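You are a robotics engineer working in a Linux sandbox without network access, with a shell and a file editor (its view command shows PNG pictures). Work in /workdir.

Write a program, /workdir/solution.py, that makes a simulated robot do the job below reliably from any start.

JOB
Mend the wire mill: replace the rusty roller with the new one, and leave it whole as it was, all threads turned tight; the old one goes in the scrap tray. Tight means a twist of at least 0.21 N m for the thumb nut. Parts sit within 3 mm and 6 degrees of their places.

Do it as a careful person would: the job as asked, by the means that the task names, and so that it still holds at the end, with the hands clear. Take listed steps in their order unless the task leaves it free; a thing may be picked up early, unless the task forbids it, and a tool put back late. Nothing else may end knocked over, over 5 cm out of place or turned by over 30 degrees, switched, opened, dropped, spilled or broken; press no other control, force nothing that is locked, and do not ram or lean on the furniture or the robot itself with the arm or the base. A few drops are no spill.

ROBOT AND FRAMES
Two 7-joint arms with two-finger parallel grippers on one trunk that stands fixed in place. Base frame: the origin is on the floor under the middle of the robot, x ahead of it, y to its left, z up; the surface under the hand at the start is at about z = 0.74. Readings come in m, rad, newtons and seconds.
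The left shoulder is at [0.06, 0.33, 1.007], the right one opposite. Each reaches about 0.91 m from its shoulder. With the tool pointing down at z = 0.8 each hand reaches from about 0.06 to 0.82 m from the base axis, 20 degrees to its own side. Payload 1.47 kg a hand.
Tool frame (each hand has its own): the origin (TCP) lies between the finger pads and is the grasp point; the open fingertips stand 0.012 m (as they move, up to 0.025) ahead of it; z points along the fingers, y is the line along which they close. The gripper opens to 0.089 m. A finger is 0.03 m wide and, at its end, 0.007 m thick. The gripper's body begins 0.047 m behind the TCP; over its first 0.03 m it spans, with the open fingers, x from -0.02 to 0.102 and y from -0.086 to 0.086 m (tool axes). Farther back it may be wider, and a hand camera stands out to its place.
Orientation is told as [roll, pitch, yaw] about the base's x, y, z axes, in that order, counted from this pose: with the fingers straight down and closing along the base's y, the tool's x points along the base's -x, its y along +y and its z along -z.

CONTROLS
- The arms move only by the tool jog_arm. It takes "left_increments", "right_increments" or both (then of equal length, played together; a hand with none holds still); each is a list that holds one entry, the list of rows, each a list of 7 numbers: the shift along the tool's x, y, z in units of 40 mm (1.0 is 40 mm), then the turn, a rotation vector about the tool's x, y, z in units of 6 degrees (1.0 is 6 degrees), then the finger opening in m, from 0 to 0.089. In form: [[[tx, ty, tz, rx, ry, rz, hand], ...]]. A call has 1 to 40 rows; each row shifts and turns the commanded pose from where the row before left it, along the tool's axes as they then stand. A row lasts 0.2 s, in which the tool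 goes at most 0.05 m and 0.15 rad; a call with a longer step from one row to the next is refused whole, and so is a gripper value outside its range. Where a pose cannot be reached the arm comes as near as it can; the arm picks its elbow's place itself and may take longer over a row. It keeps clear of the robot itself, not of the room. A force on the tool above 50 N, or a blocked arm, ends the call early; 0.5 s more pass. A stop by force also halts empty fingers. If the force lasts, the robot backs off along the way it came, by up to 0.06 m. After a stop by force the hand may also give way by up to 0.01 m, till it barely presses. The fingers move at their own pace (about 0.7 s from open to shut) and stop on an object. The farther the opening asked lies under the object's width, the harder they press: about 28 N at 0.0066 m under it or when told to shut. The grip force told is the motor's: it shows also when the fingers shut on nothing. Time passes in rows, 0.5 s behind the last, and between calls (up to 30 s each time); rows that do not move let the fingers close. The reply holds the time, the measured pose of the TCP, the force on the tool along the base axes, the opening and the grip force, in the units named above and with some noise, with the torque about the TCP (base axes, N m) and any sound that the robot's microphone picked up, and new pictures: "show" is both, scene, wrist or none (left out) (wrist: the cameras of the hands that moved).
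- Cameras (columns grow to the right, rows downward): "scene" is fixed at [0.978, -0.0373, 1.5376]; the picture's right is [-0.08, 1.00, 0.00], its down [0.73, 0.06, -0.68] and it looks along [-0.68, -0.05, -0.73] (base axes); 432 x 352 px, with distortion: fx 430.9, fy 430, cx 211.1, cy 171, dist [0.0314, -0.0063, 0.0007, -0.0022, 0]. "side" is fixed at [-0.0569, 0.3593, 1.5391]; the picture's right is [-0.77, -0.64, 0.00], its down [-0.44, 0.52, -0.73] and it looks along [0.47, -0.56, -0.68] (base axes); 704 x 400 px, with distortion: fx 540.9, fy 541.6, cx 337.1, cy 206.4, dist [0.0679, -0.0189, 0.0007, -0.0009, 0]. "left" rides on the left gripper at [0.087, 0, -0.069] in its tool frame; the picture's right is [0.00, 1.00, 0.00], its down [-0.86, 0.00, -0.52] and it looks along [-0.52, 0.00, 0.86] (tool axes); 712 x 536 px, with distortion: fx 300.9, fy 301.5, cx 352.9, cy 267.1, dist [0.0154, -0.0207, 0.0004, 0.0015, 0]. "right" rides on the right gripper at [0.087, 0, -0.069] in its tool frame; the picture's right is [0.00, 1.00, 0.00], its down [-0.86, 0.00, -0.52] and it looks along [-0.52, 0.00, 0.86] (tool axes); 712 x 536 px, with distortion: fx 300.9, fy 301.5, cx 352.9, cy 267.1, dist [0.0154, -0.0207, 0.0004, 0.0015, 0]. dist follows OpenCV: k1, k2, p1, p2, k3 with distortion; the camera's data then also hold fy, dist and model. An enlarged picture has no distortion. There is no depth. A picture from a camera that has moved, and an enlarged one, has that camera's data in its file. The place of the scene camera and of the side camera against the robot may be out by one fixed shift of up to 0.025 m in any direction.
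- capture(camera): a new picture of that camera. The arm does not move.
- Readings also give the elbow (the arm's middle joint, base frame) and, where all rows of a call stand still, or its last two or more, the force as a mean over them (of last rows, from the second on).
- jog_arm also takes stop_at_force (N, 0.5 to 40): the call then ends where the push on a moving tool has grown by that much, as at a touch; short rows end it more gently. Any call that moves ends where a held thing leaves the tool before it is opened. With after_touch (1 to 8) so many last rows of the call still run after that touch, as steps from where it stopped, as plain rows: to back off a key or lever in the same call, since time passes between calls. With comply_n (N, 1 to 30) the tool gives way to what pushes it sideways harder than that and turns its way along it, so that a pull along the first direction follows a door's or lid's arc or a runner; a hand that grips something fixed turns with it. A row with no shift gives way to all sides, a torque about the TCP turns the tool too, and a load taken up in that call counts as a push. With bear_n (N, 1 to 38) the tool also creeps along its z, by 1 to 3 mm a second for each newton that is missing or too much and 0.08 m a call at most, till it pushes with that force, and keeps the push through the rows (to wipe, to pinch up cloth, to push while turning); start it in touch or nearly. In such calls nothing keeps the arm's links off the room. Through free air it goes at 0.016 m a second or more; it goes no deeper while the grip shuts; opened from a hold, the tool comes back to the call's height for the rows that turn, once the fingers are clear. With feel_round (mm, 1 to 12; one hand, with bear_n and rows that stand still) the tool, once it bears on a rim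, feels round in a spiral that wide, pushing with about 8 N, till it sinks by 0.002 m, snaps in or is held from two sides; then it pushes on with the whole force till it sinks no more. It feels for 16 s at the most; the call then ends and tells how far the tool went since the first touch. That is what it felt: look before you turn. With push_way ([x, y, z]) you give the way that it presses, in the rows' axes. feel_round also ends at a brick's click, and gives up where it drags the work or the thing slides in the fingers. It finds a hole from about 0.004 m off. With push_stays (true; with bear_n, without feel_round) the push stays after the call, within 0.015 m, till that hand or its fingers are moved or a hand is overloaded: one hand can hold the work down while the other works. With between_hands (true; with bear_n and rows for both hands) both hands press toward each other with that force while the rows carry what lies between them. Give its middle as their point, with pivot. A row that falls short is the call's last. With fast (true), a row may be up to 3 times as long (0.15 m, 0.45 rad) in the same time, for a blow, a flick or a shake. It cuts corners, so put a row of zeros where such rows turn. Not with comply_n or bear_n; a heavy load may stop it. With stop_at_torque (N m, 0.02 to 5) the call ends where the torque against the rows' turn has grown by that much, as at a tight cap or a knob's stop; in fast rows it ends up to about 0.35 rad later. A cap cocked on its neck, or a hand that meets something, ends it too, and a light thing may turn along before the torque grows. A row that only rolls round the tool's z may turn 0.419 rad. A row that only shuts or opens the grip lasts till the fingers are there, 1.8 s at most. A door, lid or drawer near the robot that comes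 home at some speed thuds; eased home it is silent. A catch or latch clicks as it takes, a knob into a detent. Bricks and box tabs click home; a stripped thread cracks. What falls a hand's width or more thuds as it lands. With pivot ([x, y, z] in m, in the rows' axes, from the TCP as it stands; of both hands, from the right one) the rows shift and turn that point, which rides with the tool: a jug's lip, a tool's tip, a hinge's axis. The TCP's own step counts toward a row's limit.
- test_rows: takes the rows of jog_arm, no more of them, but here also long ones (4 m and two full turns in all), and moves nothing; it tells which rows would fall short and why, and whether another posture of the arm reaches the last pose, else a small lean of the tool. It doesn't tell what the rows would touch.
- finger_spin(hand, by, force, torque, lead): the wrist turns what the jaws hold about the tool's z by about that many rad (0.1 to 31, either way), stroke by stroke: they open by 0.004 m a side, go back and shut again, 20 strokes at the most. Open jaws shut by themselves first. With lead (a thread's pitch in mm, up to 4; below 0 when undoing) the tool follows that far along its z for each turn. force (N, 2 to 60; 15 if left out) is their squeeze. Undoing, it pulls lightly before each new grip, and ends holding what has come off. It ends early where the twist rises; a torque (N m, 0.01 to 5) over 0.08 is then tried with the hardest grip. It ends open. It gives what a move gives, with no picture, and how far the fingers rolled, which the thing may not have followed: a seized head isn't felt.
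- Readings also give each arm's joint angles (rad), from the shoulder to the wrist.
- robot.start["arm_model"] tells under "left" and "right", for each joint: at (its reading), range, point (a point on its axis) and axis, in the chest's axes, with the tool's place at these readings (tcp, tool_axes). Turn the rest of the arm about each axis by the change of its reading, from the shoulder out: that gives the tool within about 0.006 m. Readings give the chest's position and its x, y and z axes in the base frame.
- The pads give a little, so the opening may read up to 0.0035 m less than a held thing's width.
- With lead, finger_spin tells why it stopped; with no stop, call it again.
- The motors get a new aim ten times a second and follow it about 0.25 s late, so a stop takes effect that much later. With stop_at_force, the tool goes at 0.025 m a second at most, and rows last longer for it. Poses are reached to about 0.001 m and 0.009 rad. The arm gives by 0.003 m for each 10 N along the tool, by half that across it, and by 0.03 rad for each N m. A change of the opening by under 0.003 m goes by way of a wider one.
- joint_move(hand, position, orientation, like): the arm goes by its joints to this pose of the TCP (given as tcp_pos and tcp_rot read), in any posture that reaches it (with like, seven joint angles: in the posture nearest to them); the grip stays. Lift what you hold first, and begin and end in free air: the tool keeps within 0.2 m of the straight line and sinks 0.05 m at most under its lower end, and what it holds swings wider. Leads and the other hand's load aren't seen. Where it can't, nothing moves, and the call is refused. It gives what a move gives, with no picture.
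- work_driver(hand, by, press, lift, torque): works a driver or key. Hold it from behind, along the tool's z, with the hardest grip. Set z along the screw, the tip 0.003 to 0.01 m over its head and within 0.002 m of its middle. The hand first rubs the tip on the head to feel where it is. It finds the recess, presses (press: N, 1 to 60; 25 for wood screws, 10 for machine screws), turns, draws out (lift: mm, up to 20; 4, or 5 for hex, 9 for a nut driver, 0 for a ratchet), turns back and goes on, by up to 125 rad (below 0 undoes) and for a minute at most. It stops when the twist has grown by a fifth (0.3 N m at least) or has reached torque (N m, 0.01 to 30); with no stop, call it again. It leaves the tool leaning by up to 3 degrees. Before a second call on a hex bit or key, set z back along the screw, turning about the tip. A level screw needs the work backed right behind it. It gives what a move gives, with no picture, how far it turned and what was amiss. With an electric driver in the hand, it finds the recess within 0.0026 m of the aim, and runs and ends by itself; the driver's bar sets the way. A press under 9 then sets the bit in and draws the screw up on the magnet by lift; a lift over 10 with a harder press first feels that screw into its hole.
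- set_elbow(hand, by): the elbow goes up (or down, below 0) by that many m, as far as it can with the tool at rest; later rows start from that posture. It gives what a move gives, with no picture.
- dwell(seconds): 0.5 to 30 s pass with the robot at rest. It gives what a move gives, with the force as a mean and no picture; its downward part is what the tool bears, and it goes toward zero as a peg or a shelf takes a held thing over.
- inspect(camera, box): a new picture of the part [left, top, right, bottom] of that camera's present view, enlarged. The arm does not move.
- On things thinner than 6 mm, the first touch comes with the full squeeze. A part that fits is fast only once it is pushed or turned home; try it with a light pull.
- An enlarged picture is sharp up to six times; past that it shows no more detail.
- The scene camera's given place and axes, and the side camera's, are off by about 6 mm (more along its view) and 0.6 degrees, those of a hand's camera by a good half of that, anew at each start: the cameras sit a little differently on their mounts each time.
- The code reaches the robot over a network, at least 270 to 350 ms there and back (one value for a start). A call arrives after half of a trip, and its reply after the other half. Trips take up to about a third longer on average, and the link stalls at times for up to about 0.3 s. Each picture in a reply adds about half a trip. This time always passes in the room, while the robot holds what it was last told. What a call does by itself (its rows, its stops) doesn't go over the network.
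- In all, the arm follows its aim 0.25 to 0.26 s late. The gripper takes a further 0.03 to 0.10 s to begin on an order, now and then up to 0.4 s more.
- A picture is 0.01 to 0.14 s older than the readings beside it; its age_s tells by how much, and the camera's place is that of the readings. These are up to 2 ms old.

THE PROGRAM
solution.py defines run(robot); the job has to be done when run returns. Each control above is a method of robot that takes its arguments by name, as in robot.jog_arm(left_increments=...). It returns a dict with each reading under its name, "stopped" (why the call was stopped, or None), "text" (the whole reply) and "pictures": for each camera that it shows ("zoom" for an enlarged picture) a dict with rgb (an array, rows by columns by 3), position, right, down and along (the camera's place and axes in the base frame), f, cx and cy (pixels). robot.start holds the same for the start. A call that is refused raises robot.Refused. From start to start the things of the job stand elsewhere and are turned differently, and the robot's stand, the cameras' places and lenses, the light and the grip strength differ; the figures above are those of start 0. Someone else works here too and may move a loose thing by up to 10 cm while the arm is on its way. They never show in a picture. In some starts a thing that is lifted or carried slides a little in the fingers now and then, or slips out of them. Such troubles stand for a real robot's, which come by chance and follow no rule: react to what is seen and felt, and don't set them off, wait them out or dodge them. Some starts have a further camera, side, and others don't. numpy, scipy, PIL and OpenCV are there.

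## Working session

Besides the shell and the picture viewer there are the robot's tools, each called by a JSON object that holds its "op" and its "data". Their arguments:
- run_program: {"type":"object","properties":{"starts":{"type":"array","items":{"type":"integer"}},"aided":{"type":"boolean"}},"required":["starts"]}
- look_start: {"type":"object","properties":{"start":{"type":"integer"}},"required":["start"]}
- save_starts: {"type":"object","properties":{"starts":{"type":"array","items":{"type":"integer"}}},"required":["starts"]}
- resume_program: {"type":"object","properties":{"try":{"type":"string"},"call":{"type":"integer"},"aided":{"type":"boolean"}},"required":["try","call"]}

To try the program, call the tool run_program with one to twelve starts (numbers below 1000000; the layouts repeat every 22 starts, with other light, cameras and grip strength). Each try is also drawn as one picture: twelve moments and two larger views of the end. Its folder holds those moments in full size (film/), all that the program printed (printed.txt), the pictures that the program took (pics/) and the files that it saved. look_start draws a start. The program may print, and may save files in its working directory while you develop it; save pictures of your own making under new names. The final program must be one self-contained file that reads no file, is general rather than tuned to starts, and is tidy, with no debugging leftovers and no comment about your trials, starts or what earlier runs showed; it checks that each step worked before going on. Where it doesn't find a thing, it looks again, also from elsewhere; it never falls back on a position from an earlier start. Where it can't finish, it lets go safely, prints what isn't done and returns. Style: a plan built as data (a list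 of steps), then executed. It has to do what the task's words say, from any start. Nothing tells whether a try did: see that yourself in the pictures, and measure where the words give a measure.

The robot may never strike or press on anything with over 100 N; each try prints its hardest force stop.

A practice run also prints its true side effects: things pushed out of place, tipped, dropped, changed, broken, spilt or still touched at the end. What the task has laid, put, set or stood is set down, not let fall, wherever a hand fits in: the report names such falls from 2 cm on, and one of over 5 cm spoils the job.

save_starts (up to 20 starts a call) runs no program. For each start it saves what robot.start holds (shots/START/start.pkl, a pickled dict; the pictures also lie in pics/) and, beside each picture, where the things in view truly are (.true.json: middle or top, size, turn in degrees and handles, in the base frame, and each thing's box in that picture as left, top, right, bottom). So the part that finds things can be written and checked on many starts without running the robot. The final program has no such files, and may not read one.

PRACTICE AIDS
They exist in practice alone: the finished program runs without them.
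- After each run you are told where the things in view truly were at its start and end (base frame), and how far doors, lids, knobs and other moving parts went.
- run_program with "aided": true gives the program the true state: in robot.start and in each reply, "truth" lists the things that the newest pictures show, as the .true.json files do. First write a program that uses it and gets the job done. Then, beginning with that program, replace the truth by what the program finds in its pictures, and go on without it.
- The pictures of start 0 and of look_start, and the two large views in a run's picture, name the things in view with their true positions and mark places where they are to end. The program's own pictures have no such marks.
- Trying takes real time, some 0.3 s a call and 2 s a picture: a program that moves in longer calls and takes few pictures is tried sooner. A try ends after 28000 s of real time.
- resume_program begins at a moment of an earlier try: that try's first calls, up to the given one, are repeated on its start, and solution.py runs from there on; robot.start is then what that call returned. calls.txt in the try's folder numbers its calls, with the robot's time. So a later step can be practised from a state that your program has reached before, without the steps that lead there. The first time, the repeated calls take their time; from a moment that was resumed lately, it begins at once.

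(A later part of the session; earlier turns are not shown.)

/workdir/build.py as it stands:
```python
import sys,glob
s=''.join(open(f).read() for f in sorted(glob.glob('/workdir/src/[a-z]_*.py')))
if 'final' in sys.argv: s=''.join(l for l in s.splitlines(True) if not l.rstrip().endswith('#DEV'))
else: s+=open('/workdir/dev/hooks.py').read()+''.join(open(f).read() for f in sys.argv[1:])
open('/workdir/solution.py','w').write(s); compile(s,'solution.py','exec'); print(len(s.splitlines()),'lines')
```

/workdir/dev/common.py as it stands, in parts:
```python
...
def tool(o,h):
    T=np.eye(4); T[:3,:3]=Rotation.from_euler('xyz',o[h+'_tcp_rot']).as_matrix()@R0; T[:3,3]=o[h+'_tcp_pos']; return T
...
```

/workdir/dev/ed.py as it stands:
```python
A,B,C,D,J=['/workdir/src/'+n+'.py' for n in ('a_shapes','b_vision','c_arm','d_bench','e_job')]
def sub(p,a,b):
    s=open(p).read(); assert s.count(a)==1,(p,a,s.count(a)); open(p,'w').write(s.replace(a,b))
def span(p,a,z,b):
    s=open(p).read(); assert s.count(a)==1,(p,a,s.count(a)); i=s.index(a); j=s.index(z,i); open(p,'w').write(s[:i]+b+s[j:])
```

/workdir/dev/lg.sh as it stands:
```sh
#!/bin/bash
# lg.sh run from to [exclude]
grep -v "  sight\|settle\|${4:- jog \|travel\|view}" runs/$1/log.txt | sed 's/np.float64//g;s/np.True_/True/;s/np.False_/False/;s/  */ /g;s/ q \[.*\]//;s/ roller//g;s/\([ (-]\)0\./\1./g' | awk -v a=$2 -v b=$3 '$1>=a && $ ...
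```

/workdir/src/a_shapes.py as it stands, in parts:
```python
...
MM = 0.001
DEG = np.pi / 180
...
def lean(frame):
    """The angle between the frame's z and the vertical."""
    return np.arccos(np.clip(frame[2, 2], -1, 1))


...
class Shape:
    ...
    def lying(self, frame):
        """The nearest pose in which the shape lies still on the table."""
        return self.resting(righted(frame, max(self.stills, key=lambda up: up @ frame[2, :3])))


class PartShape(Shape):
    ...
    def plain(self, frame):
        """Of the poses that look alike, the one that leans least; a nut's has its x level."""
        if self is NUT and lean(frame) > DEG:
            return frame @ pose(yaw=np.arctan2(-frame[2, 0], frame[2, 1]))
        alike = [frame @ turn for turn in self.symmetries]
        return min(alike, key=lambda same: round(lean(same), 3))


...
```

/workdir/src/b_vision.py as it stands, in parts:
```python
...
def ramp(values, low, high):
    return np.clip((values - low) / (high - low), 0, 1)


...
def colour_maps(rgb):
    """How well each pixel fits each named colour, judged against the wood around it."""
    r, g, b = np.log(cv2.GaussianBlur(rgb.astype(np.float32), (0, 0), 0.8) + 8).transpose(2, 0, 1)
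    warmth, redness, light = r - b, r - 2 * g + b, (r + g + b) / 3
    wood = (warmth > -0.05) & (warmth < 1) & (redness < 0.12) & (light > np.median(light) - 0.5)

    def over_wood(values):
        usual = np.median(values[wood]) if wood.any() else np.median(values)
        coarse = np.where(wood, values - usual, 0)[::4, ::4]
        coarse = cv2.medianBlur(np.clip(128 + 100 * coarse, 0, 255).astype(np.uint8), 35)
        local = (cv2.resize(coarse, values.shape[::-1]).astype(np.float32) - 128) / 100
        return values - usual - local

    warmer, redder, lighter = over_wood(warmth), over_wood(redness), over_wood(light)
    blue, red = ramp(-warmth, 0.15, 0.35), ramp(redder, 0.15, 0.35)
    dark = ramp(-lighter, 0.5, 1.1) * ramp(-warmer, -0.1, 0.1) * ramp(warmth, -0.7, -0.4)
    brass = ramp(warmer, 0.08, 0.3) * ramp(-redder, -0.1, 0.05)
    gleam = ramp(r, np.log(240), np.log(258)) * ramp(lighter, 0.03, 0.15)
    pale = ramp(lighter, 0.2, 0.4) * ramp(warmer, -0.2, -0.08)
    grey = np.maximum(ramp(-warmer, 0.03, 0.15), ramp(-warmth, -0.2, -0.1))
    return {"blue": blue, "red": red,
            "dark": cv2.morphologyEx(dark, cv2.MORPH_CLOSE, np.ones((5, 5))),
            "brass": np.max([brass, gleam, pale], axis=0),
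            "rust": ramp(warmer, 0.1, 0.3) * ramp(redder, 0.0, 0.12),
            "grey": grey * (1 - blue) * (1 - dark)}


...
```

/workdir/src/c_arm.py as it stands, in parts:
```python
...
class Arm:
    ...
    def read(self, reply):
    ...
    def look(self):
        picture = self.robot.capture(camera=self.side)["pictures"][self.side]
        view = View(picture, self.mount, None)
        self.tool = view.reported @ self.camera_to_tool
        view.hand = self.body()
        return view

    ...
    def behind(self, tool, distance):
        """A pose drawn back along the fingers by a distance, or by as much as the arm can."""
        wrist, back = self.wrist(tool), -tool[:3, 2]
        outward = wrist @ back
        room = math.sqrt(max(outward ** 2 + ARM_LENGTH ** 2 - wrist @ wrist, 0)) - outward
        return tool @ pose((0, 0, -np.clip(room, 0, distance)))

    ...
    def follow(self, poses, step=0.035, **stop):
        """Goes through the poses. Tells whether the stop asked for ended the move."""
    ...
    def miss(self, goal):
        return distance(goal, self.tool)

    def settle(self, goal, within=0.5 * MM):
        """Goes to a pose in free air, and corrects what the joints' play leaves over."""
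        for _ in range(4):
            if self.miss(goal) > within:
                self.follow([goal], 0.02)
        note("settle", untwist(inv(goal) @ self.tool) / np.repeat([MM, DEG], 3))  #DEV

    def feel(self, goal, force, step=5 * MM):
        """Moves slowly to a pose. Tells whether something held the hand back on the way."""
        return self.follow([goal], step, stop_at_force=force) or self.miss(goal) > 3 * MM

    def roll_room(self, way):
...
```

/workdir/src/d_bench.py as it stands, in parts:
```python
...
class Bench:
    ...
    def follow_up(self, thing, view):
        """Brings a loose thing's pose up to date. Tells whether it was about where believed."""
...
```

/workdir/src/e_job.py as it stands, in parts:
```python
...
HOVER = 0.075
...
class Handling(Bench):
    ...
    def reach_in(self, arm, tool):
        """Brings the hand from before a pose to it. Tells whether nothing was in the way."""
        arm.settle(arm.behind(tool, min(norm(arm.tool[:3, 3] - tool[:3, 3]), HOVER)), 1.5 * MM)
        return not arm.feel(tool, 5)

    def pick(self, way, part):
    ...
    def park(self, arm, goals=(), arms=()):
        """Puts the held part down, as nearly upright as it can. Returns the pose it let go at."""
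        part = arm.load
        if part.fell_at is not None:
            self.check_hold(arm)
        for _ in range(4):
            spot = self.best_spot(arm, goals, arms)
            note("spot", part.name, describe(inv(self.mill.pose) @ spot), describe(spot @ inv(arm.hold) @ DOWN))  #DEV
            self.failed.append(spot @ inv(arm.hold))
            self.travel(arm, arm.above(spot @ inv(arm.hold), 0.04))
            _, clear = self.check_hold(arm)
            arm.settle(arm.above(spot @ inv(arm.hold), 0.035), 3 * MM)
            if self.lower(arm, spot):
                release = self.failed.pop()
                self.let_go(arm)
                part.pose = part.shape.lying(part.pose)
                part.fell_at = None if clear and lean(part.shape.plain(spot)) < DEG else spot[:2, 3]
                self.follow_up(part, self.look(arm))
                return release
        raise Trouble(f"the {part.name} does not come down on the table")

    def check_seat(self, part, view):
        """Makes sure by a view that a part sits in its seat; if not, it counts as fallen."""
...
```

```bash
cd /workdir && cat > /tmp/t3.py <<'EOF'
exec(open('/workdir/dev/ed.py').read())
sub(B,"gleam = ramp(r, np.log(240), np.log(258))","gleam = ramp(r - r.max(), -0.09, -0.03)")
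sub(C,'''        return self.follow([goal], step, stop_at_force=force) or self.miss(goal) > 3 * MM
''','''        way = (goal - self.tool)[:3, 3]
        stopped = self.follow([goal], step, stop_at_force=force)
        return stopped or (goal - self.tool)[:3, 3] @ way > 3 * MM * norm(way)
''')
sub(J,'''        arm.settle(arm.behind(tool, min(norm(arm.tool[:3, 3] - tool[:3, 3]), HOVER)), 1.5 * MM)
        return not arm.feel(tool, 5)
''','''        back = min(norm(arm.tool[:3, 3] - tool[:3, 3]), HOVER)
        arm.settle(arm.behind(tool, back), 2 * MM)
        return not (arm.feel(arm.behind(tool, 0.6 * back), 5) or arm.feel(tool, 5))
''')
sub(J,'''                part.pose = part.shape.lying(part.pose)
                part.fell_at = None if clear and lean(part.shape.plain(spot)) < DEG else spot[:2, 3]
                self.follow_up(part, self.look(arm))
                return release
''','''                part.pose = part.shape.lying(part.pose)
                if part.fell_at is not None or not clear or lean(part.shape.plain(spot)) > DEG:
                    part.fell_at = spot[:2, 3]
                if self.follow_up(part, self.look(arm)) and lean(part.pose) < DEG:
                    part.fell_at = None
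                return release
''')
EOF
python3 /tmp/t3.py && python3 build.py && export OMP_NUM_THREADS=1; (python3 dev/evalr.py 026 | cut -c1-200 > /tmp/r1.log &) ; python3 dev/evalr.py 024 | cut -c1-200 > /tmp/r2.log; sleep 5; cat /tmp/r1.log; echo; cat /tmp/r2.log; cat dev/eq.sh
```

```text
2178 lines
first right  24 [0.78 0.83 0.9 ] 0.75 start30:2 0.78 start37:3 0.78 start34:3 0.78 start34:0
first wrong  8 [0.   0.36 0.8 ] 0.81 start33:2 0.80 start33:0 0.79 start33:3 0.73 start33:1
hold bridg   16 [1.04 1.07 1.12] 1.00 start35:24 1.03 start35:9 1.04 start31:40 1.05 start36:39
hold crank   14 [0.97 1.04 1.08] 0.92 start33:41 0.96 start37:36 0.99 start33:4 1.00 start36:42
hold groov   12 [0.82 0.87 0.91] 0.80 start35:12 0.82 start35:21 0.83 start33:12 0.85 start30:17
hold new r   7 [0.81 0.84 0.88] 0.80 start35:18 0.82 start34:21 0.82 start33:32 0.84 start36:28
hold other   29 [0.93 0.96 1.11] 0.84 start37:40 0.92 start37:56 0.93 start37:41 0.93 start37:49
hold rusty   9 [0.85 0.88 0.93] 0.84 start35:15 0.86 start33:15 0.87 start37:24 0.88 start36:19
seat bridg   16 [0.88 0.92 0.96] 0.88 start35:25 0.88 start36:40 0.88 start33:8 0.89 start30:34
seat crank   10 [1.   1.03 1.06] 0.96 start35:37 1.00 start30:42 1.01 start35:42 1.03 start34:39
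seat end     32 [0.16 0.2  0.27] 0.09 start33:14 0.09 start30:19 0.13 start35:19 0.16 start32:11
seat groov   16 [0.68 0.71 0.75] 0.64 start33:11 0.68 start37:31 0.68 start37:14 0.68 start33:36
seat new r   8 [0.76 0.77 0.8 ] 0.75 start34:22 0.76 start35:19 0.77 start30:28 0.77 start33:33
seat other   15 [1.   1.03 1.05] 0.97 start33:45 0.99 start33:46 1.00 start37:72 1.01 start36:50
seat rusty   8 [0.64 0.71 0.79] 0.61 start33:14 0.66 start36:18 0.67 start30:19 0.71 start37:20
table bridg  16 [0.96 1.02 1.08] 0.94 start33:37 0.96 start35:10 0.96 start33:10 0.98 start35:23
table crank  13 [1.02 1.08 1.11] 0.97 start33:5 1.02 start33:40 1.04 start37:35 1.05 start30:35
table groov  16 [0.74 0.79 0.82] 0.08 start32:23 0.73 start30:18 0.76 start33:34 0.77 start34:23
table new r  12 [0.78 0.81 0.85] 0.77 start33:25 0.78 start33:24 0.78 start33:31 0.79 start36:27
table other  15 [0.89 1.05 1.07] 0.83 start37:38 0.87 start37:39 0.91 start37:57 0.94 start35:38
table rusty  14 [0.76 0.81 0.85] 0.75 start33:23 0.76 start33:17 0.77 start37:25 0.78 start36:21

first right  23 [0.76 0.83 0.9 ] 0.68 start24:0 0.72 start22:3 0.76 start22:1 0.76 start28:0
first wrong  9 [0.  0.  0.5] 0.51 start27:0 0.50 start27:1 0.00 start29:3 0.00 start27:2
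hold bridg   11 [1.   1.02 1.07] 0.95 start22:25 1.00 start24:29 1.01 start22:10 1.02 start23:10
hold crank   7 [0.98 1.05 1.1 ] 0.94 start28:4 1.00 start27:4 1.01 start29:4 1.05 start22:34
hold groov   6 [0.87 0.89 0.92] 0.85 start23:13 0.88 start29:12 0.88 start24:26 0.90 start25:11
hold new r   7 [0.79 0.84 0.88] 0.77 start27:23 0.81 start28:68 0.81 start22:19 0.84 start27:22
hold other   7 [1.02 1.07 1.13] 1.02 start22:37 1.02 start22:6 1.06 start29:6 1.07 start25:5
hold rusty   8 [0.84 0.89 0.93] 0.82 start22:16 0.84 start28:65 0.85 start29:15 0.89 start27:14
seat bridg   11 [0.87 0.94 0.99] 0.86 start28:11 0.87 start27:7 0.92 start22:9 0.94 start25:7
seat crank   6 [0.97 1.01 1.04] 0.96 start22:35 0.98 start24:38 0.99 start25:41 1.03 start24:33
seat end     24 [0.15 0.21 0.27] 0.10 start27:13 0.11 start28:61 0.15 start25:13 0.15 start25:10
seat groov   11 [0.65 0.69 0.75] 0.63 start28:14 0.65 start27:10 0.66 start25:10 0.67 start22:23
seat new r   6 [0.71 0.77 0.84] 0.71 start24:24 0.71 start28:69 0.77 start23:23 0.78 start27:24
seat other   8 [0.98 1.02 1.06] 0.97 start22:38 0.98 start22:39 0.99 start23:36 1.00 start24:36
seat rusty   7 [0.63 0.72 0.81] 0.61 start27:13 0.65 start28:61 0.72 start29:14 0.72 start25:13
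table bridg  11 [0.94 1.02 1.08] 0.85 start28:13 0.94 start22:24 0.97 start22:11 1.00 start23:27
table crank  8 [0.97 1.01 1.08] 0.96 start22:33 0.98 start28:5 1.00 start22:27 1.01 start27:5
table groov  64 [0.57 0.73 0.78] 0.00 start27:56 0.47 start27:57 0.56 start27:76 0.56 start27:109
table new r  7 [0.76 0.82 0.85] 0.75 start28:67 0.77 start22:18 0.79 start27:21 0.82 start25:25
table other  8 [0.95 1.04 1.08] 0.94 start22:36 0.95 start22:7 1.00 start22:8 1.04 start24:7
table rusty  15 [0.65 0.81 0.85] 0.00 start27:17 0.61 start25:24 0.72 start23:18 0.72 start22:17
#!/bin/bash
export OMP_NUM_THREADS=1; cd /workdir
python3 dev/evalq.py $1 0 > /tmp/qa.log 2>&1 & python3 dev/evalq.py $1 1 > /tmp/qb.log 2>&1; wait
sort -n /tmp/qa.log /tmp/qb.log > /tmp/q.log; awk '{print $2}' /tmp/q.log | sort | uniq -c | tr '\n' ' '; awk '{s+=$NF} END {print "cpu",s}' /tmp/q.log; grep -v " ok " /tmp/q.log
```

```bash
cd /workdir && cp /tmp/q.log /tmp/q_old.log; awk '{print $2}' /tmp/q_old.log | sort | uniq -c | tr '\n' ' '; echo; time dev/eq.sh 022,024,026 | cut -c1-170
```

```text
      4 FALSE      11 WRONG       5 miss     146 ok 
      2 FALSE      10 WRONG       6 miss     213 ok cpu 1022.5
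11 WRONG 0.90 e3 l0/180 dy0 far  022_start4:10:other z8 d0.41 cpu 7.7
14 WRONG 0.76 e6 l16/59 dy1 far  022_start5:16:rusty z123 d0.27 cpu 7.9
33 miss 0.38 far  022_start7:29:groov z72 d0.31 cpu 10.7
34 miss 0.25 far  022_start7:30:groov z72 d0.33 cpu 4.9
35 WRONG 0.99 e1 l0/180 dy0 far  022_start8:4:crank z8 d0.37 cpu 8.7
42 WRONG 0.89 e1 l0/180 dy0 far  022_start12:6:other z8 d0.38 cpu 12.0
55 WRONG 1.08 e2 l10/180 dy0 far  022_start12:47:crank z8 d0.38 cpu 7.1
88 FALSE 0.82 e264 l45/47 dy159 far  022_start14:24:rusty z121 d0.28 cpu 8.9
124 miss 0.51 redo 024_start25:7:crank z8 d0.42 cpu 7.7
135 WRONG 0.83 e1 l0/180 dy0 far  024_start26:4:crank z8 d0.40 cpu 7.6
137 miss 0.02 redo 024_start26:6:other z8 d0.29 cpu 3.4
142 FALSE 0.73 e129 l30/0 dy0 redo 024_start27:9:other z8 d0.29 cpu 10.9
165 miss 0.59 far  024_start28:9:other z15 d0.44 cpu 9.1
212 miss 0.61 far  026_start34:27:bridg z16 d0.39 cpu 7.2
218 WRONG 0.91 e1 l0/180 dy0 far  026_start35:5:crank z8 d0.39 cpu 3.6
220 WRONG 0.92 e5 l0/180 dy0 near 026_start35:8:crank z8 d0.40 cpu 1.7
229 WRONG 0.83 e9 l90/90 dy0 near 026_start36:11:other z15 d0.45 cpu 2.4
237 WRONG 1.03 e3 l27/153 dy0 near 026_start37:7:other z14 d0.19 cpu 6.3
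real	9m11.253s
user	17m7.472s
sys	0m4.862s
```

```bash
cd /workdir && grep -c DROPPED runs/026_start3*/log.txt | tr '\n' ' '; echo 'DROP.update(p=0.025,max=3,seed=2); CAP[:]=[2600,900]' > exp/drop2.py; python3 build.py exp/drop2.py
```

```text
runs/026_start30/log.txt:2 runs/026_start31/log.txt:1 runs/026_start32/log.txt:2 runs/026_start33/log.txt:2 runs/026_start34/log.txt:2 runs/026_start35/log.txt:2 runs/026_start36/log.txt:2 runs/026_start37/log.txt:2 2179 lines
```

{"op": "run_program", "data": {"starts": [38,39,40,41,42,43,44,45,46,47,48,49], "aided": true}}

```text
start 38: the program ran to its end; ended at 947 s after 336 calls; force stops 0; side effects: none; picture: runs/027_start38/film.png
truly, at the start (base frame, m): new roller middle [0.547, 0.244, 0.755], turned 167.0 degrees; grooved roller middle [0.62, -0.025, 0.846], turned -90.0 degrees; mill bridge middle [0.62, -0.02, 0.869], turned -90.0 degrees; thumb nut middle [0.62, 0.059, 0.885], turned -90.0 degrees; thumb nut middle [0.62, -0.099, 0.885], turned -90.0 degrees; rusty roller middle [0.62, -0.025, 0.815], turned -90.0 degrees; scrap top [0.485, -0.245, 0.744], turned -90.0 degrees; scrap tray middle [0.485, -0.245, 0.752], turned -90.0 degrees
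truly, at the end (base frame, m): new roller middle [0.62, -0.024, 0.815], turned -90.0 degrees; grooved roller middle [0.62, -0.026, 0.846], turned -90.0 degrees; mill bridge middle [0.62, -0.021, 0.869], turned -90.0 degrees; thumb nut middle [0.569, 0.15, 0.748], turned 4.0 degrees; thumb nut middle [0.674, -0.353, 0.748], turned -76.0 degrees; rusty roller middle [0.486, -0.25, 0.759], turned -90.0 degrees; scrap top [0.485, -0.245, 0.744], turned -90.0 degrees; scrap tray middle [0.485, -0.245, 0.752], turned -90.0 degrees
Could not unscrew the crank-side nut: the crank-side nut slipped out of the right hand.
Could not take out the grooved roller: the grooved roller slipped out of the right hand.
Could not take out the grooved roller: the fingers missed the grooved roller.
Could not screw on the crank-side nut: the crank-side nut slipped out of the right hand.
Could not screw on the crank-side nut: no hand can get at the crank-side nut.
Could not screw on the crank-side nut: no hand can get at the crank-side nut.
Could not screw on the crank-side nut: no hand can get at the crank-side nut.
Could not screw on the crank-side nut: no hand can get at the crank-side nut.
Could not screw on the crank-side nut: no hand can get at the crank-side nut.
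Could not screw on the crank-side nut: no hand can get at the crank-side nut.
Could not screw on the crank-side nut: no hand can get at the crank-side nut.
Not done: screw on the crank-side nut; screw on the other nut; tighten the other nut; tighten the crank-side nut.
sim time 946.4 calls 336 cpu 230

start 39: the program ran to its end; ended at 1137 s after 507 calls; force stops 0; side effects: none; picture: runs/027_start39/film.png
truly, at the start (base frame, m): new roller middle [0.534, 0.061, 0.755], turned 93.0 degrees; grooved roller middle [0.668, -0.074, 0.846], turned -45.0 degrees; mill bridge middle [0.665, -0.071, 0.869], turned -45.0 degrees; thumb nut middle [0.609, -0.015, 0.885], turned -45.0 degrees; thumb nut middle [0.721, -0.126, 0.885], turned -45.0 degrees; rusty roller middle [0.668, -0.074, 0.815], turned -45.0 degrees; scrap top [0.728, -0.325, 0.744], turned -45.0 degrees
truly, at the end (base frame, m): new roller middle [0.669, -0.074, 0.815], turned -45.0 degrees; grooved roller middle [0.668, -0.074, 0.845], turned -45.0 degrees; mill bridge middle [0.666, -0.071, 0.868], turned -45.0 degrees; thumb nut middle [0.609, -0.015, 0.885], turned 68.0 degrees; thumb nut middle [0.721, -0.126, 0.885], turned -92.0 degrees; rusty roller middle [0.734, -0.331, 0.759], turned -44.0 degrees; scrap top [0.73, -0.327, 0.744], turned -45.0 degrees
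Could not unscrew the crank-side nut: the crank-side nut slipped out of the right hand.
Could not put back the grooved roller: the grooved roller slipped out of the right hand.
Could not put back the grooved roller: the grooved roller slipped out of the right hand.
The other nut bears 0.33 N m.
The crank-side nut bears 0.34 N m.
The mill is mended.
sim time 1136.9 calls 507 cpu 180

start 40: the program ran to its end; ended at 1138 s after 521 calls; force stops 0; side effects: none; picture: runs/027_start40/film.png
truly, at the start (base frame, m): new roller middle [0.441, 0.124, 0.755], turned 24.0 degrees; grooved roller middle [0.668, 0.138, 0.846], turned -45.0 degrees; mill bridge middle [0.665, 0.141, 0.869], turned -45.0 degrees; thumb nut middle [0.609, 0.197, 0.885], turned -45.0 degrees; thumb nut middle [0.721, 0.086, 0.885], turned -45.0 degrees; rusty roller middle [0.668, 0.138, 0.815], turned -45.0 degrees; scrap top [0.728, -0.113, 0.744], turned -45.0 degrees
truly, at the end (base frame, m): new roller middle [0.668, 0.137, 0.815], turned -45.0 degrees; grooved roller middle [0.668, 0.138, 0.845], turned -45.0 degrees; mill bridge middle [0.664, 0.142, 0.868], turned -45.0 degrees; thumb nut middle [0.609, 0.197, 0.885], turned 62.0 degrees; thumb nut middle [0.721, 0.086, 0.885], turned 149.0 degrees; rusty roller middle [0.733, -0.116, 0.759], turned -45.0 degrees; scrap top [0.728, -0.113, 0.744], turned -45.0 degrees
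Could not take out the grooved roller: the grooved roller slipped out of the left hand.
Could not take out the grooved roller: the grooved roller is back in its seat.
Could not screw on the crank-side nut: the crank-side nut slipped out of the left hand.
Could not screw on the crank-side nut: the crank-side nut slipped out of the left hand.
Could not screw on the crank-side nut: the fingers missed the crank-side nut.
The other nut bears 0.38 N m.
The crank-side nut bears 0.40 N m.
The mill is mended.
sim time 1137.9 calls 521 cpu 144

start 41: the program ran to its end; ended at 651 s after 225 calls; force stops 0; side effects: none; picture: runs/027_start41/film.png
truly, at the start (base frame, m): new roller middle [0.322, 0.163, 0.755], turned -56.0 degrees; grooved roller middle [0.47, -0.075, 0.846], turned -90.0 degrees; mill bridge middle [0.47, -0.07, 0.869], turned -90.0 degrees; thumb nut middle [0.47, 0.009, 0.885], turned -90.0 degrees; thumb nut middle [0.47, -0.149, 0.885], turned -90.0 degrees; rusty roller middle [0.47, -0.075, 0.815], turned -90.0 degrees; scrap top [0.358, -0.139, 0.744], turned 95.0 degrees; scrap tray middle [0.358, -0.139, 0.752], turned 95.0 degrees; wire mill leaflet middle [0.687, -0.049, 0.873], turned -105.0 degrees
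truly, at the end (base frame, m): new roller middle [0.47, -0.075, 0.815], turned -90.0 degrees; grooved roller middle [0.47, -0.075, 0.846], turned -90.0 degrees; mill bridge middle [0.498, 0.011, 0.832], turned 69.0 degrees; thumb nut middle [0.434, 0.101, 0.748], turned 45.0 degrees; thumb nut middle [0.526, -0.319, 0.748], turned 73.0 degrees; rusty roller middle [0.359, -0.144, 0.759], turned -85.0 degrees; scrap top [0.358, -0.139, 0.744], turned 95.0 degrees
Could not put back the bridge: the bridge slipped out of the right hand.
Could not put back the bridge: no hand can get at the bridge.
Could not put back the bridge: no hand can get at the bridge.
Could not put back the bridge: no hand can get at the bridge.
Could not put back the bridge: no hand can get at the bridge.
Could not put back the bridge: no hand can get at the bridge.
Could not put back the bridge: no hand can get at the bridge.
Could not put back the bridge: no hand can get at the bridge.
Not done: put back the bridge; screw on the crank-side nut; screw on the other nut; tighten the other nut; tighten the crank-side nut.
sim time 650.4 calls 225 cpu 165

start 42: the program ran to its end; ended at 1140 s after 525 calls; force stops 0; side effects: none; picture: runs/027_start42/film.png
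truly, at the start (base frame, m): new roller middle [0.45, -0.228, 0.755], turned 89.0 degrees; grooved roller middle [0.52, -0.425, 0.846], turned -90.0 degrees; mill bridge middle [0.52, -0.42, 0.869], turned -90.0 degrees; thumb nut middle [0.52, -0.341, 0.885], turned -90.0 degrees; thumb nut middle [0.52, -0.499, 0.885], turned -90.0 degrees; rusty roller middle [0.52, -0.425, 0.815], turned -90.0 degrees; scrap top [0.385, -0.645, 0.744], turned -90.0 degrees; scrap tray middle [0.385, -0.645, 0.752], turned -90.0 degrees; wire mill leaflet middle [0.702, -0.405, 0.873], turned -85.0 degrees
truly, at the end (base frame, m): new roller middle [0.519, -0.426, 0.815], turned -90.0 degrees; grooved roller middle [0.52, -0.425, 0.845], turned -90.0 degrees; mill bridge middle [0.519, -0.42, 0.868], turned -90.0 degrees; thumb nut middle [0.52, -0.341, 0.885], turned 17.0 degrees; thumb nut middle [0.52, -0.499, 0.885], turned 165.0 degrees; rusty roller middle [0.373, -0.651, 0.759], turned -88.0 degrees; scrap top [0.372, -0.645, 0.744], turned -87.0 degrees; scrap tray middle [0.372, -0.645, 0.752], turned -87.0 degrees
Could not lift off the bridge: the bridge slipped out of the right hand.
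Could not take out the grooved roller: the grooved roller slipped out of the right hand.
Could not put in the new roller: the new roller slipped out of the right hand.
Could not screw on the other nut: the other nut slipped out of the right hand.
The other nut bears 0.35 N m.
The crank-side nut bears 0.34 N m.
The mill is mended.
sim time 1140.2 calls 525 cpu 161

start 43: the program ran to its end; ended at 1273 s after 671 calls; force stops 0; side effects: none; picture: runs/027_start43/film.png
truly, at the start (base frame, m): new roller middle [0.411, 0.094, 0.755], turned 106.0 degrees; grooved roller middle [0.632, 0.103, 0.846], turned -45.0 degrees; mill bridge middle [0.629, 0.106, 0.869], turned -45.0 degrees; thumb nut middle [0.573, 0.162, 0.885], turned -45.0 degrees; thumb nut middle [0.685, 0.05, 0.885], turned -45.0 degrees; rusty roller middle [0.632, 0.103, 0.815], turned -45.0 degrees; scrap top [0.693, -0.148, 0.744], turned -45.0 degrees
truly, at the end (base frame, m): new roller middle [0.633, 0.102, 0.815], turned -45.0 degrees; grooved roller middle [0.633, 0.102, 0.845], turned -45.0 degrees; mill bridge middle [0.63, 0.106, 0.868], turned -45.0 degrees; thumb nut middle [0.573, 0.162, 0.885], turned 73.0 degrees; thumb nut middle [0.685, 0.05, 0.885], turned 177.0 degrees; rusty roller middle [0.698, -0.152, 0.759], turned -45.0 degrees; scrap top [0.693, -0.148, 0.744], turned -45.0 degrees
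Could not lay the rusty roller in the scrap tray: the rusty roller slipped out of the left hand.
Could not put in the new roller: the new roller slipped out of the right hand.
Could not screw on the crank-side nut: the crank-side nut slipped out of the left hand.
The other nut bears 0.34 N m.
The crank-side nut bears 0.35 N m.
The mill is mended.
sim time 1272.9 calls 671 cpu 147

start 44: the program ran to its end; ended at 913 s after 428 calls; force stops 0; side effects: none; picture: runs/027_start44/film.png
truly, at the start (base frame, m): new roller middle [0.517, 0.158, 0.755], turned -16.0 degrees; grooved roller middle [0.47, -0.075, 0.846], turned -90.0 degrees; mill bridge middle [0.47, -0.07, 0.869], turned -90.0 degrees; thumb nut middle [0.47, 0.009, 0.885], turned -90.0 degrees; thumb nut middle [0.47, -0.149, 0.885], turned -90.0 degrees; rusty roller middle [0.47, -0.075, 0.815], turned -90.0 degrees; scrap top [0.341, -0.032, 0.744], turned -92.0 degrees; scrap tray middle [0.341, -0.032, 0.752], turned -92.0 degrees
truly, at the end (base frame, m): new roller middle [0.47, -0.075, 0.815], turned -90.0 degrees; grooved roller middle [0.47, -0.074, 0.845], turned -90.0 degrees; mill bridge middle [0.47, -0.07, 0.868], turned -90.0 degrees; thumb nut middle [0.47, 0.009, 0.885], turned -93.0 degrees; thumb nut middle [0.47, -0.149, 0.885], turned -107.0 degrees; rusty roller middle [0.341, -0.034, 0.759], turned -92.0 degrees; scrap top [0.341, -0.032, 0.744], turned -92.0 degrees
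Could not unscrew the crank-side nut: the crank-side nut slipped out of the right hand.
Could not unscrew the crank-side nut: the crank-side nut slipped out of the right hand.
Could not lift off the bridge: the bridge slipped out of the right hand.
Could not screw on the crank-side nut: the fingers met something on their way to the crank-side nut.
The other nut bears 0.34 N m.
The crank-side nut bears 0.34 N m.
The mill is mended.
sim time 913.0 calls 428 cpu 82

start 45: the program ran to its end; ended at 1189 s after 575 calls; force stops 0; side effects: none; picture: runs/027_start45/film.png
truly, at the start (base frame, m): new roller middle [0.525, 0.259, 0.755], turned -5.0 degrees; grooved roller middle [0.633, 0.103, 0.846], turned -45.0 degrees; mill bridge middle [0.629, 0.106, 0.869], turned -45.0 degrees; thumb nut middle [0.573, 0.162, 0.885], turned -45.0 degrees; thumb nut middle [0.685, 0.05, 0.885], turned -45.0 degrees; rusty roller middle [0.633, 0.103, 0.815], turned -45.0 degrees; scrap top [0.693, -0.148, 0.744], turned -45.0 degrees
truly, at the end (base frame, m): new roller middle [0.633, 0.102, 0.815], turned -45.0 degrees; grooved roller middle [0.633, 0.102, 0.845], turned -45.0 degrees; mill bridge middle [0.63, 0.106, 0.868], turned -45.0 degrees; thumb nut middle [0.573, 0.162, 0.885], turned 49.0 degrees; thumb nut middle [0.685, 0.05, 0.885], turned 100.0 degrees; rusty roller middle [0.691, -0.146, 0.759], turned 135.0 degrees; scrap top [0.693, -0.148, 0.744], turned -45.0 degrees
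Could not unscrew the crank-side nut: the crank-side nut slipped out of the left hand.
Could not lay the rusty roller in the scrap tray: the rusty roller slipped out of the left hand.
Could not put in the new roller: the new roller slipped out of the left hand.
Could not put back the bridge: the bridge does not lie well in the hand.
Could not put back the bridge: the left arm fell short of its aim.
Could not screw on the crank-side nut: the crank-side nut slipped out of the left hand.
The other nut bears 0.39 N m.
The crank-side nut bears 0.37 N m.
The mill is mended.
sim time 1188.7 calls 575 cpu 128

start 46: the program ran to its end; ended at 2070 s after 393 calls; force stops 0; side effects: none; picture: runs/027_start46/film.png
truly, at the start (base frame, m): new roller middle [0.503, -0.147, 0.755], turned 40.0 degrees; grooved roller middle [0.52, -0.325, 0.846], turned -90.0 degrees; mill bridge middle [0.52, -0.32, 0.869], turned -90.0 degrees; thumb nut middle [0.52, -0.241, 0.885], turned -90.0 degrees; thumb nut middle [0.52, -0.399, 0.885], turned -90.0 degrees; rusty roller middle [0.52, -0.325, 0.815], turned -90.0 degrees; scrap top [0.385, -0.545, 0.744], turned -90.0 degrees; scrap tray middle [0.385, -0.545, 0.752], turned -90.0 degrees; wire mill leaflet middle [0.709, -0.43, 0.873], turned -96.0 degrees
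truly, at the end (base frame, m): new roller middle [0.503, -0.147, 0.755], turned 40.0 degrees; grooved roller middle [0.67, -0.349, 0.755], turned -104.0 degrees; mill bridge middle [0.35, -0.255, 0.748], turned -90.0 degrees; thumb nut middle [0.41, -0.226, 0.748], turned 91.0 degrees; thumb nut middle [0.397, -0.378, 0.748], turned 42.0 degrees; rusty roller middle [0.52, -0.325, 0.815], turned -90.0 degrees; scrap top [0.385, -0.545, 0.744], turned -90.0 degrees; wire mill leaflet middle [0.775, -0.442, 0.873], turned -103.0 degrees
Could not unscrew the crank-side nut: the crank-side nut slipped out of the right hand.
Could not take out the grooved roller: the grooved roller slipped out of the right hand.
Could not take out the grooved roller: the grooved roller is not to be caught.
CAPPED
sim time 2069.2 calls 393 cpu 912

start 47: the program ran to its end; ended at 1026 s after 458 calls; force stops 0; side effects: none; picture: runs/027_start47/film.png
truly, at the start (base frame, m): new roller middle [0.637, -0.032, 0.755], turned -87.0 degrees; grooved roller middle [0.52, 0.075, 0.846], turned -90.0 degrees; mill bridge middle [0.52, 0.08, 0.869], turned -90.0 degrees; thumb nut middle [0.52, 0.159, 0.885], turned -90.0 degrees; thumb nut middle [0.52, 0.001, 0.885], turned -90.0 degrees; rusty roller middle [0.52, 0.075, 0.815], turned -90.0 degrees; scrap top [0.385, -0.145, 0.744], turned -90.0 degrees; scrap tray middle [0.385, -0.145, 0.752], turned -90.0 degrees
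truly, at the end (base frame, m): new roller middle [0.52, 0.075, 0.815], turned -90.0 degrees; grooved roller middle [0.52, 0.075, 0.845], turned -90.0 degrees; mill bridge middle [0.52, 0.08, 0.868], turned -90.0 degrees; thumb nut middle [0.52, 0.159, 0.885], turned 42.0 degrees; thumb nut middle [0.52, 0.001, 0.885], turned 40.0 degrees; rusty roller middle [0.384, -0.149, 0.759], turned -90.0 degrees; scrap top [0.385, -0.145, 0.744], turned -90.0 degrees
Could not lay the rusty roller in the scrap tray: the rusty roller slipped out of the left hand.
Could not put back the grooved roller: the grooved roller slipped out of the left hand.
Could not screw on the other nut: the other nut slipped out of the left hand.
The other nut bears 0.37 N m.
The crank-side nut bears 0.36 N m.
The mill is mended.
sim time 1025.8 calls 458 cpu 112

start 48: the program ran to its end; ended at 1105 s after 490 calls; force stops 0; side effects: none; picture: runs/027_start48/film.png
truly, at the start (base frame, m): new roller middle [0.398, 0.191, 0.755], turned -128.0 degrees; grooved roller middle [0.52, 0.075, 0.846], turned -90.0 degrees; mill bridge middle [0.52, 0.08, 0.869], turned -90.0 degrees; thumb nut middle [0.52, 0.159, 0.885], turned -90.0 degrees; thumb nut middle [0.52, 0.001, 0.885], turned -90.0 degrees; rusty roller middle [0.52, 0.075, 0.815], turned -90.0 degrees; scrap top [0.385, -0.145, 0.744], turned -90.0 degrees; scrap tray middle [0.385, -0.145, 0.752], turned -90.0 degrees
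truly, at the end (base frame, m): new roller middle [0.52, 0.076, 0.815], turned -90.0 degrees; grooved roller middle [0.52, 0.075, 0.845], turned -90.0 degrees; mill bridge middle [0.521, 0.08, 0.868], turned 90.0 degrees; thumb nut middle [0.52, 0.159, 0.885], turned 86.0 degrees; thumb nut middle [0.52, 0.001, 0.885], turned -24.0 degrees; rusty roller middle [0.334, -0.147, 0.759], turned 109.0 degrees; scrap top [0.34, -0.15, 0.744], turned -71.0 degrees
Could not lay the rusty roller in the scrap tray: the rusty roller slipped out of the left hand.
Could not put back the bridge: the bridge slipped out of the left hand.
Could not screw on the crank-side nut: the fingers missed the crank-side nut.
The other nut bears 0.33 N m.
The crank-side nut bears 0.36 N m.
The mill is mended.
sim time 1104.4 calls 490 cpu 152

start 49: the program ran to its end; ended at 1389 s after 396 calls; force stops 0; side effects: none; picture: runs/027_start49/film.png
truly, at the start (base frame, m): new roller middle [0.307, 0.202, 0.755], turned 69.0 degrees; grooved roller middle [0.632, 0.103, 0.846], turned -45.0 degrees; mill bridge middle [0.629, 0.106, 0.869], turned -45.0 degrees; thumb nut middle [0.573, 0.162, 0.885], turned -45.0 degrees; thumb nut middle [0.685, 0.05, 0.885], turned -45.0 degrees; rusty roller middle [0.632, 0.103, 0.815], turned -45.0 degrees; scrap top [0.693, -0.148, 0.744], turned -45.0 degrees
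truly, at the end (base frame, m): new roller middle [0.633, 0.103, 0.815], turned -45.0 degrees; grooved roller middle [0.633, 0.103, 0.846], turned -45.0 degrees; mill bridge middle [0.759, 0.232, 0.756], turned -59.0 degrees; thumb nut middle [0.558, 0.277, 0.748], turned 102.0 degrees; thumb nut middle [0.806, 0.185, 0.758], turned 160.0 degrees; rusty roller middle [0.696, -0.151, 0.759], turned -45.0 degrees; scrap top [0.693, -0.148, 0.744], turned -45.0 degrees
Could not put in the new roller: the fingers missed the new roller.
Could not put in the new roller: the new roller slipped out of the left hand.
Could not put back the bridge: the bridge slipped out of the left hand.
Could not put back the bridge: the crank-side nut is not to be seen.
Could not put back the bridge: the crank-side nut is not to be seen.
Not done: put back the bridge; screw on the crank-side nut; screw on the other nut; tighten the other nut; tighten the crank-side nut.
sim time 1389.2 calls 396 cpu 397
```

```bash
cd /workdir; for s in 38 41 46 49; do echo == $s; grep -E "TROUBLE|DROPPED|leant" runs/027_start$s/log.txt | cut -c1-130 | head -9; done; grep -c leant runs/027_start*/log.txt | grep -v ":0"; cat dev/showq.py
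```

```text
== 38
 136.9 #49 DROPPED crank-side nut [0.6155, -0.1627, 0.9251]
 141.2 #50 TROUBLE unscrew the crank-side nut the crank-side nut slipped out of the right hand
 344.9 #130 DROPPED grooved roller [0.4354, -0.0134, 0.8151]
 350.4 #131 TROUBLE take out the grooved roller the grooved roller slipped out of the right hand
 441.1 #149 TROUBLE take out the grooved roller the fingers missed the grooved roller
 771.0 #310 DROPPED crank-side nut [0.6212, -0.1005, 0.9329]
 776.7 #311 TROUBLE screw on the crank-side nut the crank-side nut slipped out of the right hand
 925.3 #335 TROUBLE screw on the crank-side nut no hand can get at the crank-side nut
 925.3 #335 TROUBLE screw on the crank-side nut no hand can get at the crank-side nut
== 41
 433.2 #202 DROPPED bridge [0.4809, -0.0354, 0.9273]
 439.2 #203 TROUBLE put back the bridge the bridge slipped out of the right hand
 613.6 #224 TROUBLE put back the bridge no hand can get at the bridge
 613.6 #224 TROUBLE put back the bridge no hand can get at the bridge
 613.6 #224 TROUBLE put back the bridge no hand can get at the bridge
 613.6 #224 TROUBLE put back the bridge no hand can get at the bridge
 613.6 #224 TROUBLE put back the bridge no hand can get at the bridge
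 613.6 #224 TROUBLE put back the bridge no hand can get at the bridge
 613.6 #224 TROUBLE put back the bridge no hand can get at the bridge
== 46
 132.1 #49 DROPPED crank-side nut [0.4088, -0.375, 0.8086]
 137.8 #50 TROUBLE unscrew the crank-side nut the crank-side nut slipped out of the right hand
 356.3 #144 DROPPED grooved roller [0.5322, -0.3894, 0.9345]
 360.0 #145 TROUBLE take out the grooved roller the grooved roller slipped out of the right hand
1563.0 #318 TROUBLE take out the grooved roller the grooved roller is not to be caught
== 49
 426.0 #191 TROUBLE put in the new roller the fingers missed the new roller
 445.9 #203 DROPPED new roller [0.3947, 0.1187, 0.809]
 449.1 #204 TROUBLE put in the new roller the new roller slipped out of the left hand
 583.3 #271 DROPPED bridge [0.6281, 0.1086, 0.922]
 587.8 #272 TROUBLE put back the bridge the bridge slipped out of the left hand
 967.0 #336 TROUBLE put back the bridge the crank-side nut is not to be seen
1374.2 #395 TROUBLE put back the bridge the crank-side nut is not to be seen
"""showq.py BATCHES [cases]: draws what the search finds"""
exec(open('/workdir/dev/evalq.py').read().split("if __name__=='__main__':\n  for i,")[0]); ims=[]
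for i,(run,k,name,t) in enumerate(cases(sys.argv[1].split(','))):
    if i not in eval(sys.argv[2]): continue
    job,view,v=state(run,k); part=job.things[name]
    if part.pose is None: f=job.search(part,[view],part.fell_at,.35)
    else:
        f=job.polish(part,job.unexplained(part,view),part.pose)
        if f.score<FOUND: f=job.search(part,[view],part.pose[:2,3],.14)
    print(i,run,k,name,t['centre'],'believed',describe(part.pose),'found %.2f'%f.score,describe(f.pose))
    c=view.project(np.array([f.pose[:3,3]]),[])[0][0]; r=int(min(.085*300/norm(view.camera[:3,3]-f.pose[:3,3]),170)); sc=150/r
    for im in (draw(view,[],sc),draw(view,[(part.shape.solids,f.pose,job.blockers(part))],sc)): ims.append(cv2.getRectSubPix(im,(300,300),tuple(map(float,(c+.5)*sc))))
tile(ims,4,'/workdir/v/a.png')
```

```bash
cd /workdir && python3 - <<'EOF'
import cv2,numpy as np
ims=[cv2.imread(f'runs/027_start{s}/film.png')[600:1000] for s in (38,41,46,49)]
ims=[np.hstack([i[:,70:570],i[:,690:1230]]) for i in ims]
cv2.imwrite('v/a.png',np.vstack([np.hstack(ims[:2]),np.hstack(ims[2:])]))
EOF
```

```text
(no output)
```

View /workdir/v/a.png

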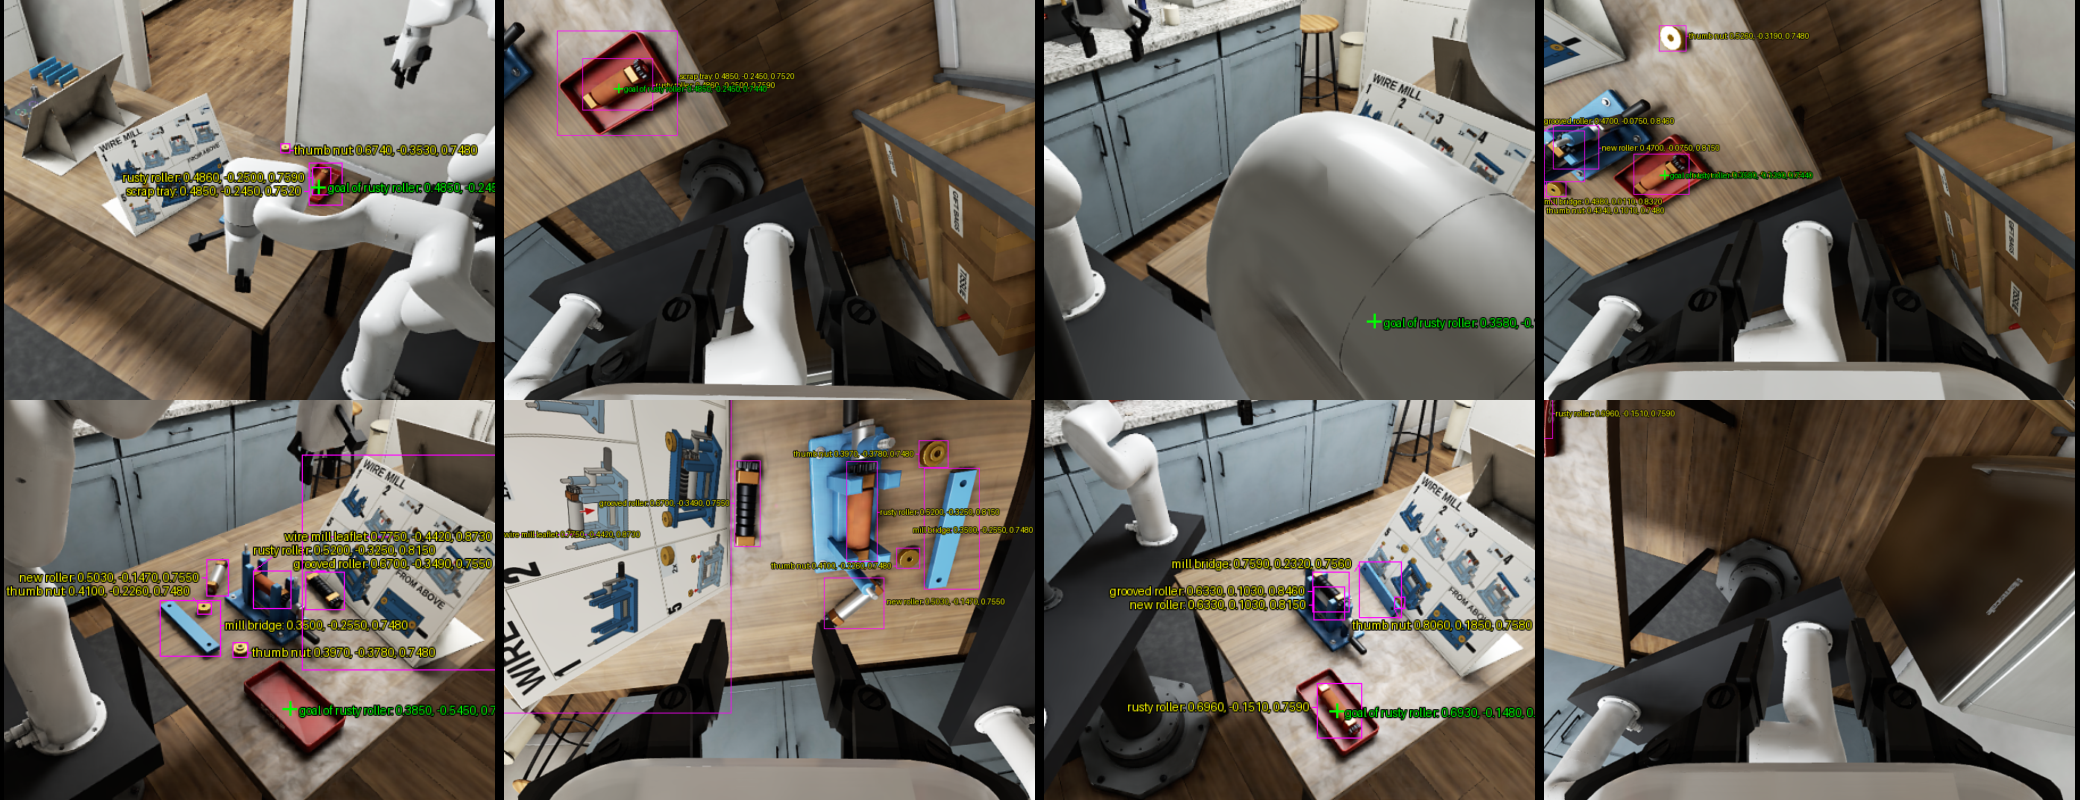

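```bash
cd /workdir && W=150 dev/lg.sh 027_start38 771 926 " jog \|travel" | awk '!s[$0]++' | head -70
```

```text
 771.0 #310 DROPPED crank-side nut [0.6212, -.1005, .9329]
 776.7 #311 TROUBLE screw on the crank-side nut the crank-side nut slipped out of the right hand
 776.7 #311 ===== screw on the crank-side nut
 780.1 #313 search crank-side nut .00 -
 787.7 #315 truth thumb nut (.674, -.353, .748) -76.0 0
 787.7 #315 view right 40
 787.7 #315 fallen crank-side nut still .11 free .00 (.5624 .1250 .7552 y-47 p-0 r90) (.5771 .0877 .8160 y20 p0 r81)
 787.7 #315 fallen crank-side nut still .18 free .65 (.5633 .1258 .7552 y-43 p-0 r90) (.5933 .0351 .8714 y109 p-1 r-11)
 787.7 #315 fallen crank-side nut still .47 free .49 (.2683 -.0109 .7552 y85 p0 r90) (.2722 -.0101 .7559 y55 p1 r47)
 787.7 #315 search crank-side nut .65 (.5933 .0351 .8714 y109 p-1 r-11)
 804.6 #317 view right 41
 804.6 #317 fallen crank-side nut still .37 free .39 (.5986 -.1312 .7458 y40 p0 r-180) (.5990 -.1267 .7639 y-114 p-1 r-172)
 804.6 #317 fallen crank-side nut still .38 free .40 (.7234 -.3882 .7459 y35 p-0 r-180) (.7187 -.3892 .7526 y-123 p9 r162)
 804.6 #317 fallen crank-side nut still .31 free .34 (.5982 -.3784 .7552 y-176 p0 r90) (.6006 -.3784 .7561 y138 p-2 r67)
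 804.6 #317 search crank-side nut .38 (.7234 -.3882 .7459 y35 p-0 r-180)
 804.6 #317 way crank-side nut ('right', 'cost 8.87', False, (.041), '(.5776 .0346 .8866 y171 p45 r-8)')
 832.3 #319 view right 42
 832.3 #319 fallen crank-side nut still .00 free .00 - -
 832.3 #319 search crank-side nut .00 -
 850.7 #323 view left 43
 850.7 #323 fallen crank-side nut still .60 free .62 (.7565 .3436 .7552 y-66 p-0 r90) (.7556 .3439 .7551 y-66 p-0 r86)
 850.7 #323 fallen crank-side nut still .00 free .00 - (.5592 .0875 .8706 y-180 p-0 r-27)
 850.7 #323 search crank-side nut .60 (.7565 .3436 .7552 y-66 p-0 r90)
 868.2 #326 view left 44
 868.2 #326 fallen crank-side nut still .48 free .51 (.2579 -.2146 .7510 y20 p-0 r-0) (.2584 -.2146 .7523 y20 p-4 r1)
 868.2 #326 fallen crank-side nut still .31 free .35 (.3383 .1920 .7552 y88 p0 r90) (.3442 .1929 .7546 y-127 p-5 r-34)
 868.2 #326 search crank-side nut .48 (.2579 -.2146 .7510 y20 p-0 r-0)
 890.4 #329 view right 45
 890.4 #329 fallen crank-side nut still .00 free .50 - (.5857 .0803 .8695 y110 p-5 r128)
 890.4 #329 fallen crank-side nut still .43 free .52 (.5181 .3360 .7510 y5 p-0 r0) (.5227 .3374 .7554 y-40 p-9 r151)
 890.4 #329 fallen crank-side nut still .42 free .47 (.8136 .3373 .7553 y178 p-0 r90) (.8038 .3431 .7544 y-143 p-17 r32)
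 890.4 #329 search crank-side nut .52 (.5227 .3374 .7554 y-40 p-9 r151)
 910.1 #332 view right 46
 910.1 #332 search crank-side nut .00 -
 925.3 #335 view left 47
 925.3 #335 fallen crank-side nut still .38 free .38 (.8663 .3483 .7510 y10 p0 r0) (.8660 .3477 .7513 y-170 p-0 r2)
 925.3 #335 fallen crank-side nut still .39 free .40 (.5543 .0286 .7552 y-134 p-0 r90) (.5543 .0286 .7552 y-134 p0 r89)
 925.3 #335 search crank-side nut .64 (.9432 .3804 .7552 y42 p0 r90)
 925.3 #335 way crank-side nut None
 925.3 #335 TROUBLE screw on the crank-side nut no hand can get at the crank-side nut
 925.3 #335 ===== screw on the crank-side nut
 925.3 #335 ===== put down what is in the hand
 925.3 #335 ===== withdraw the hand
```

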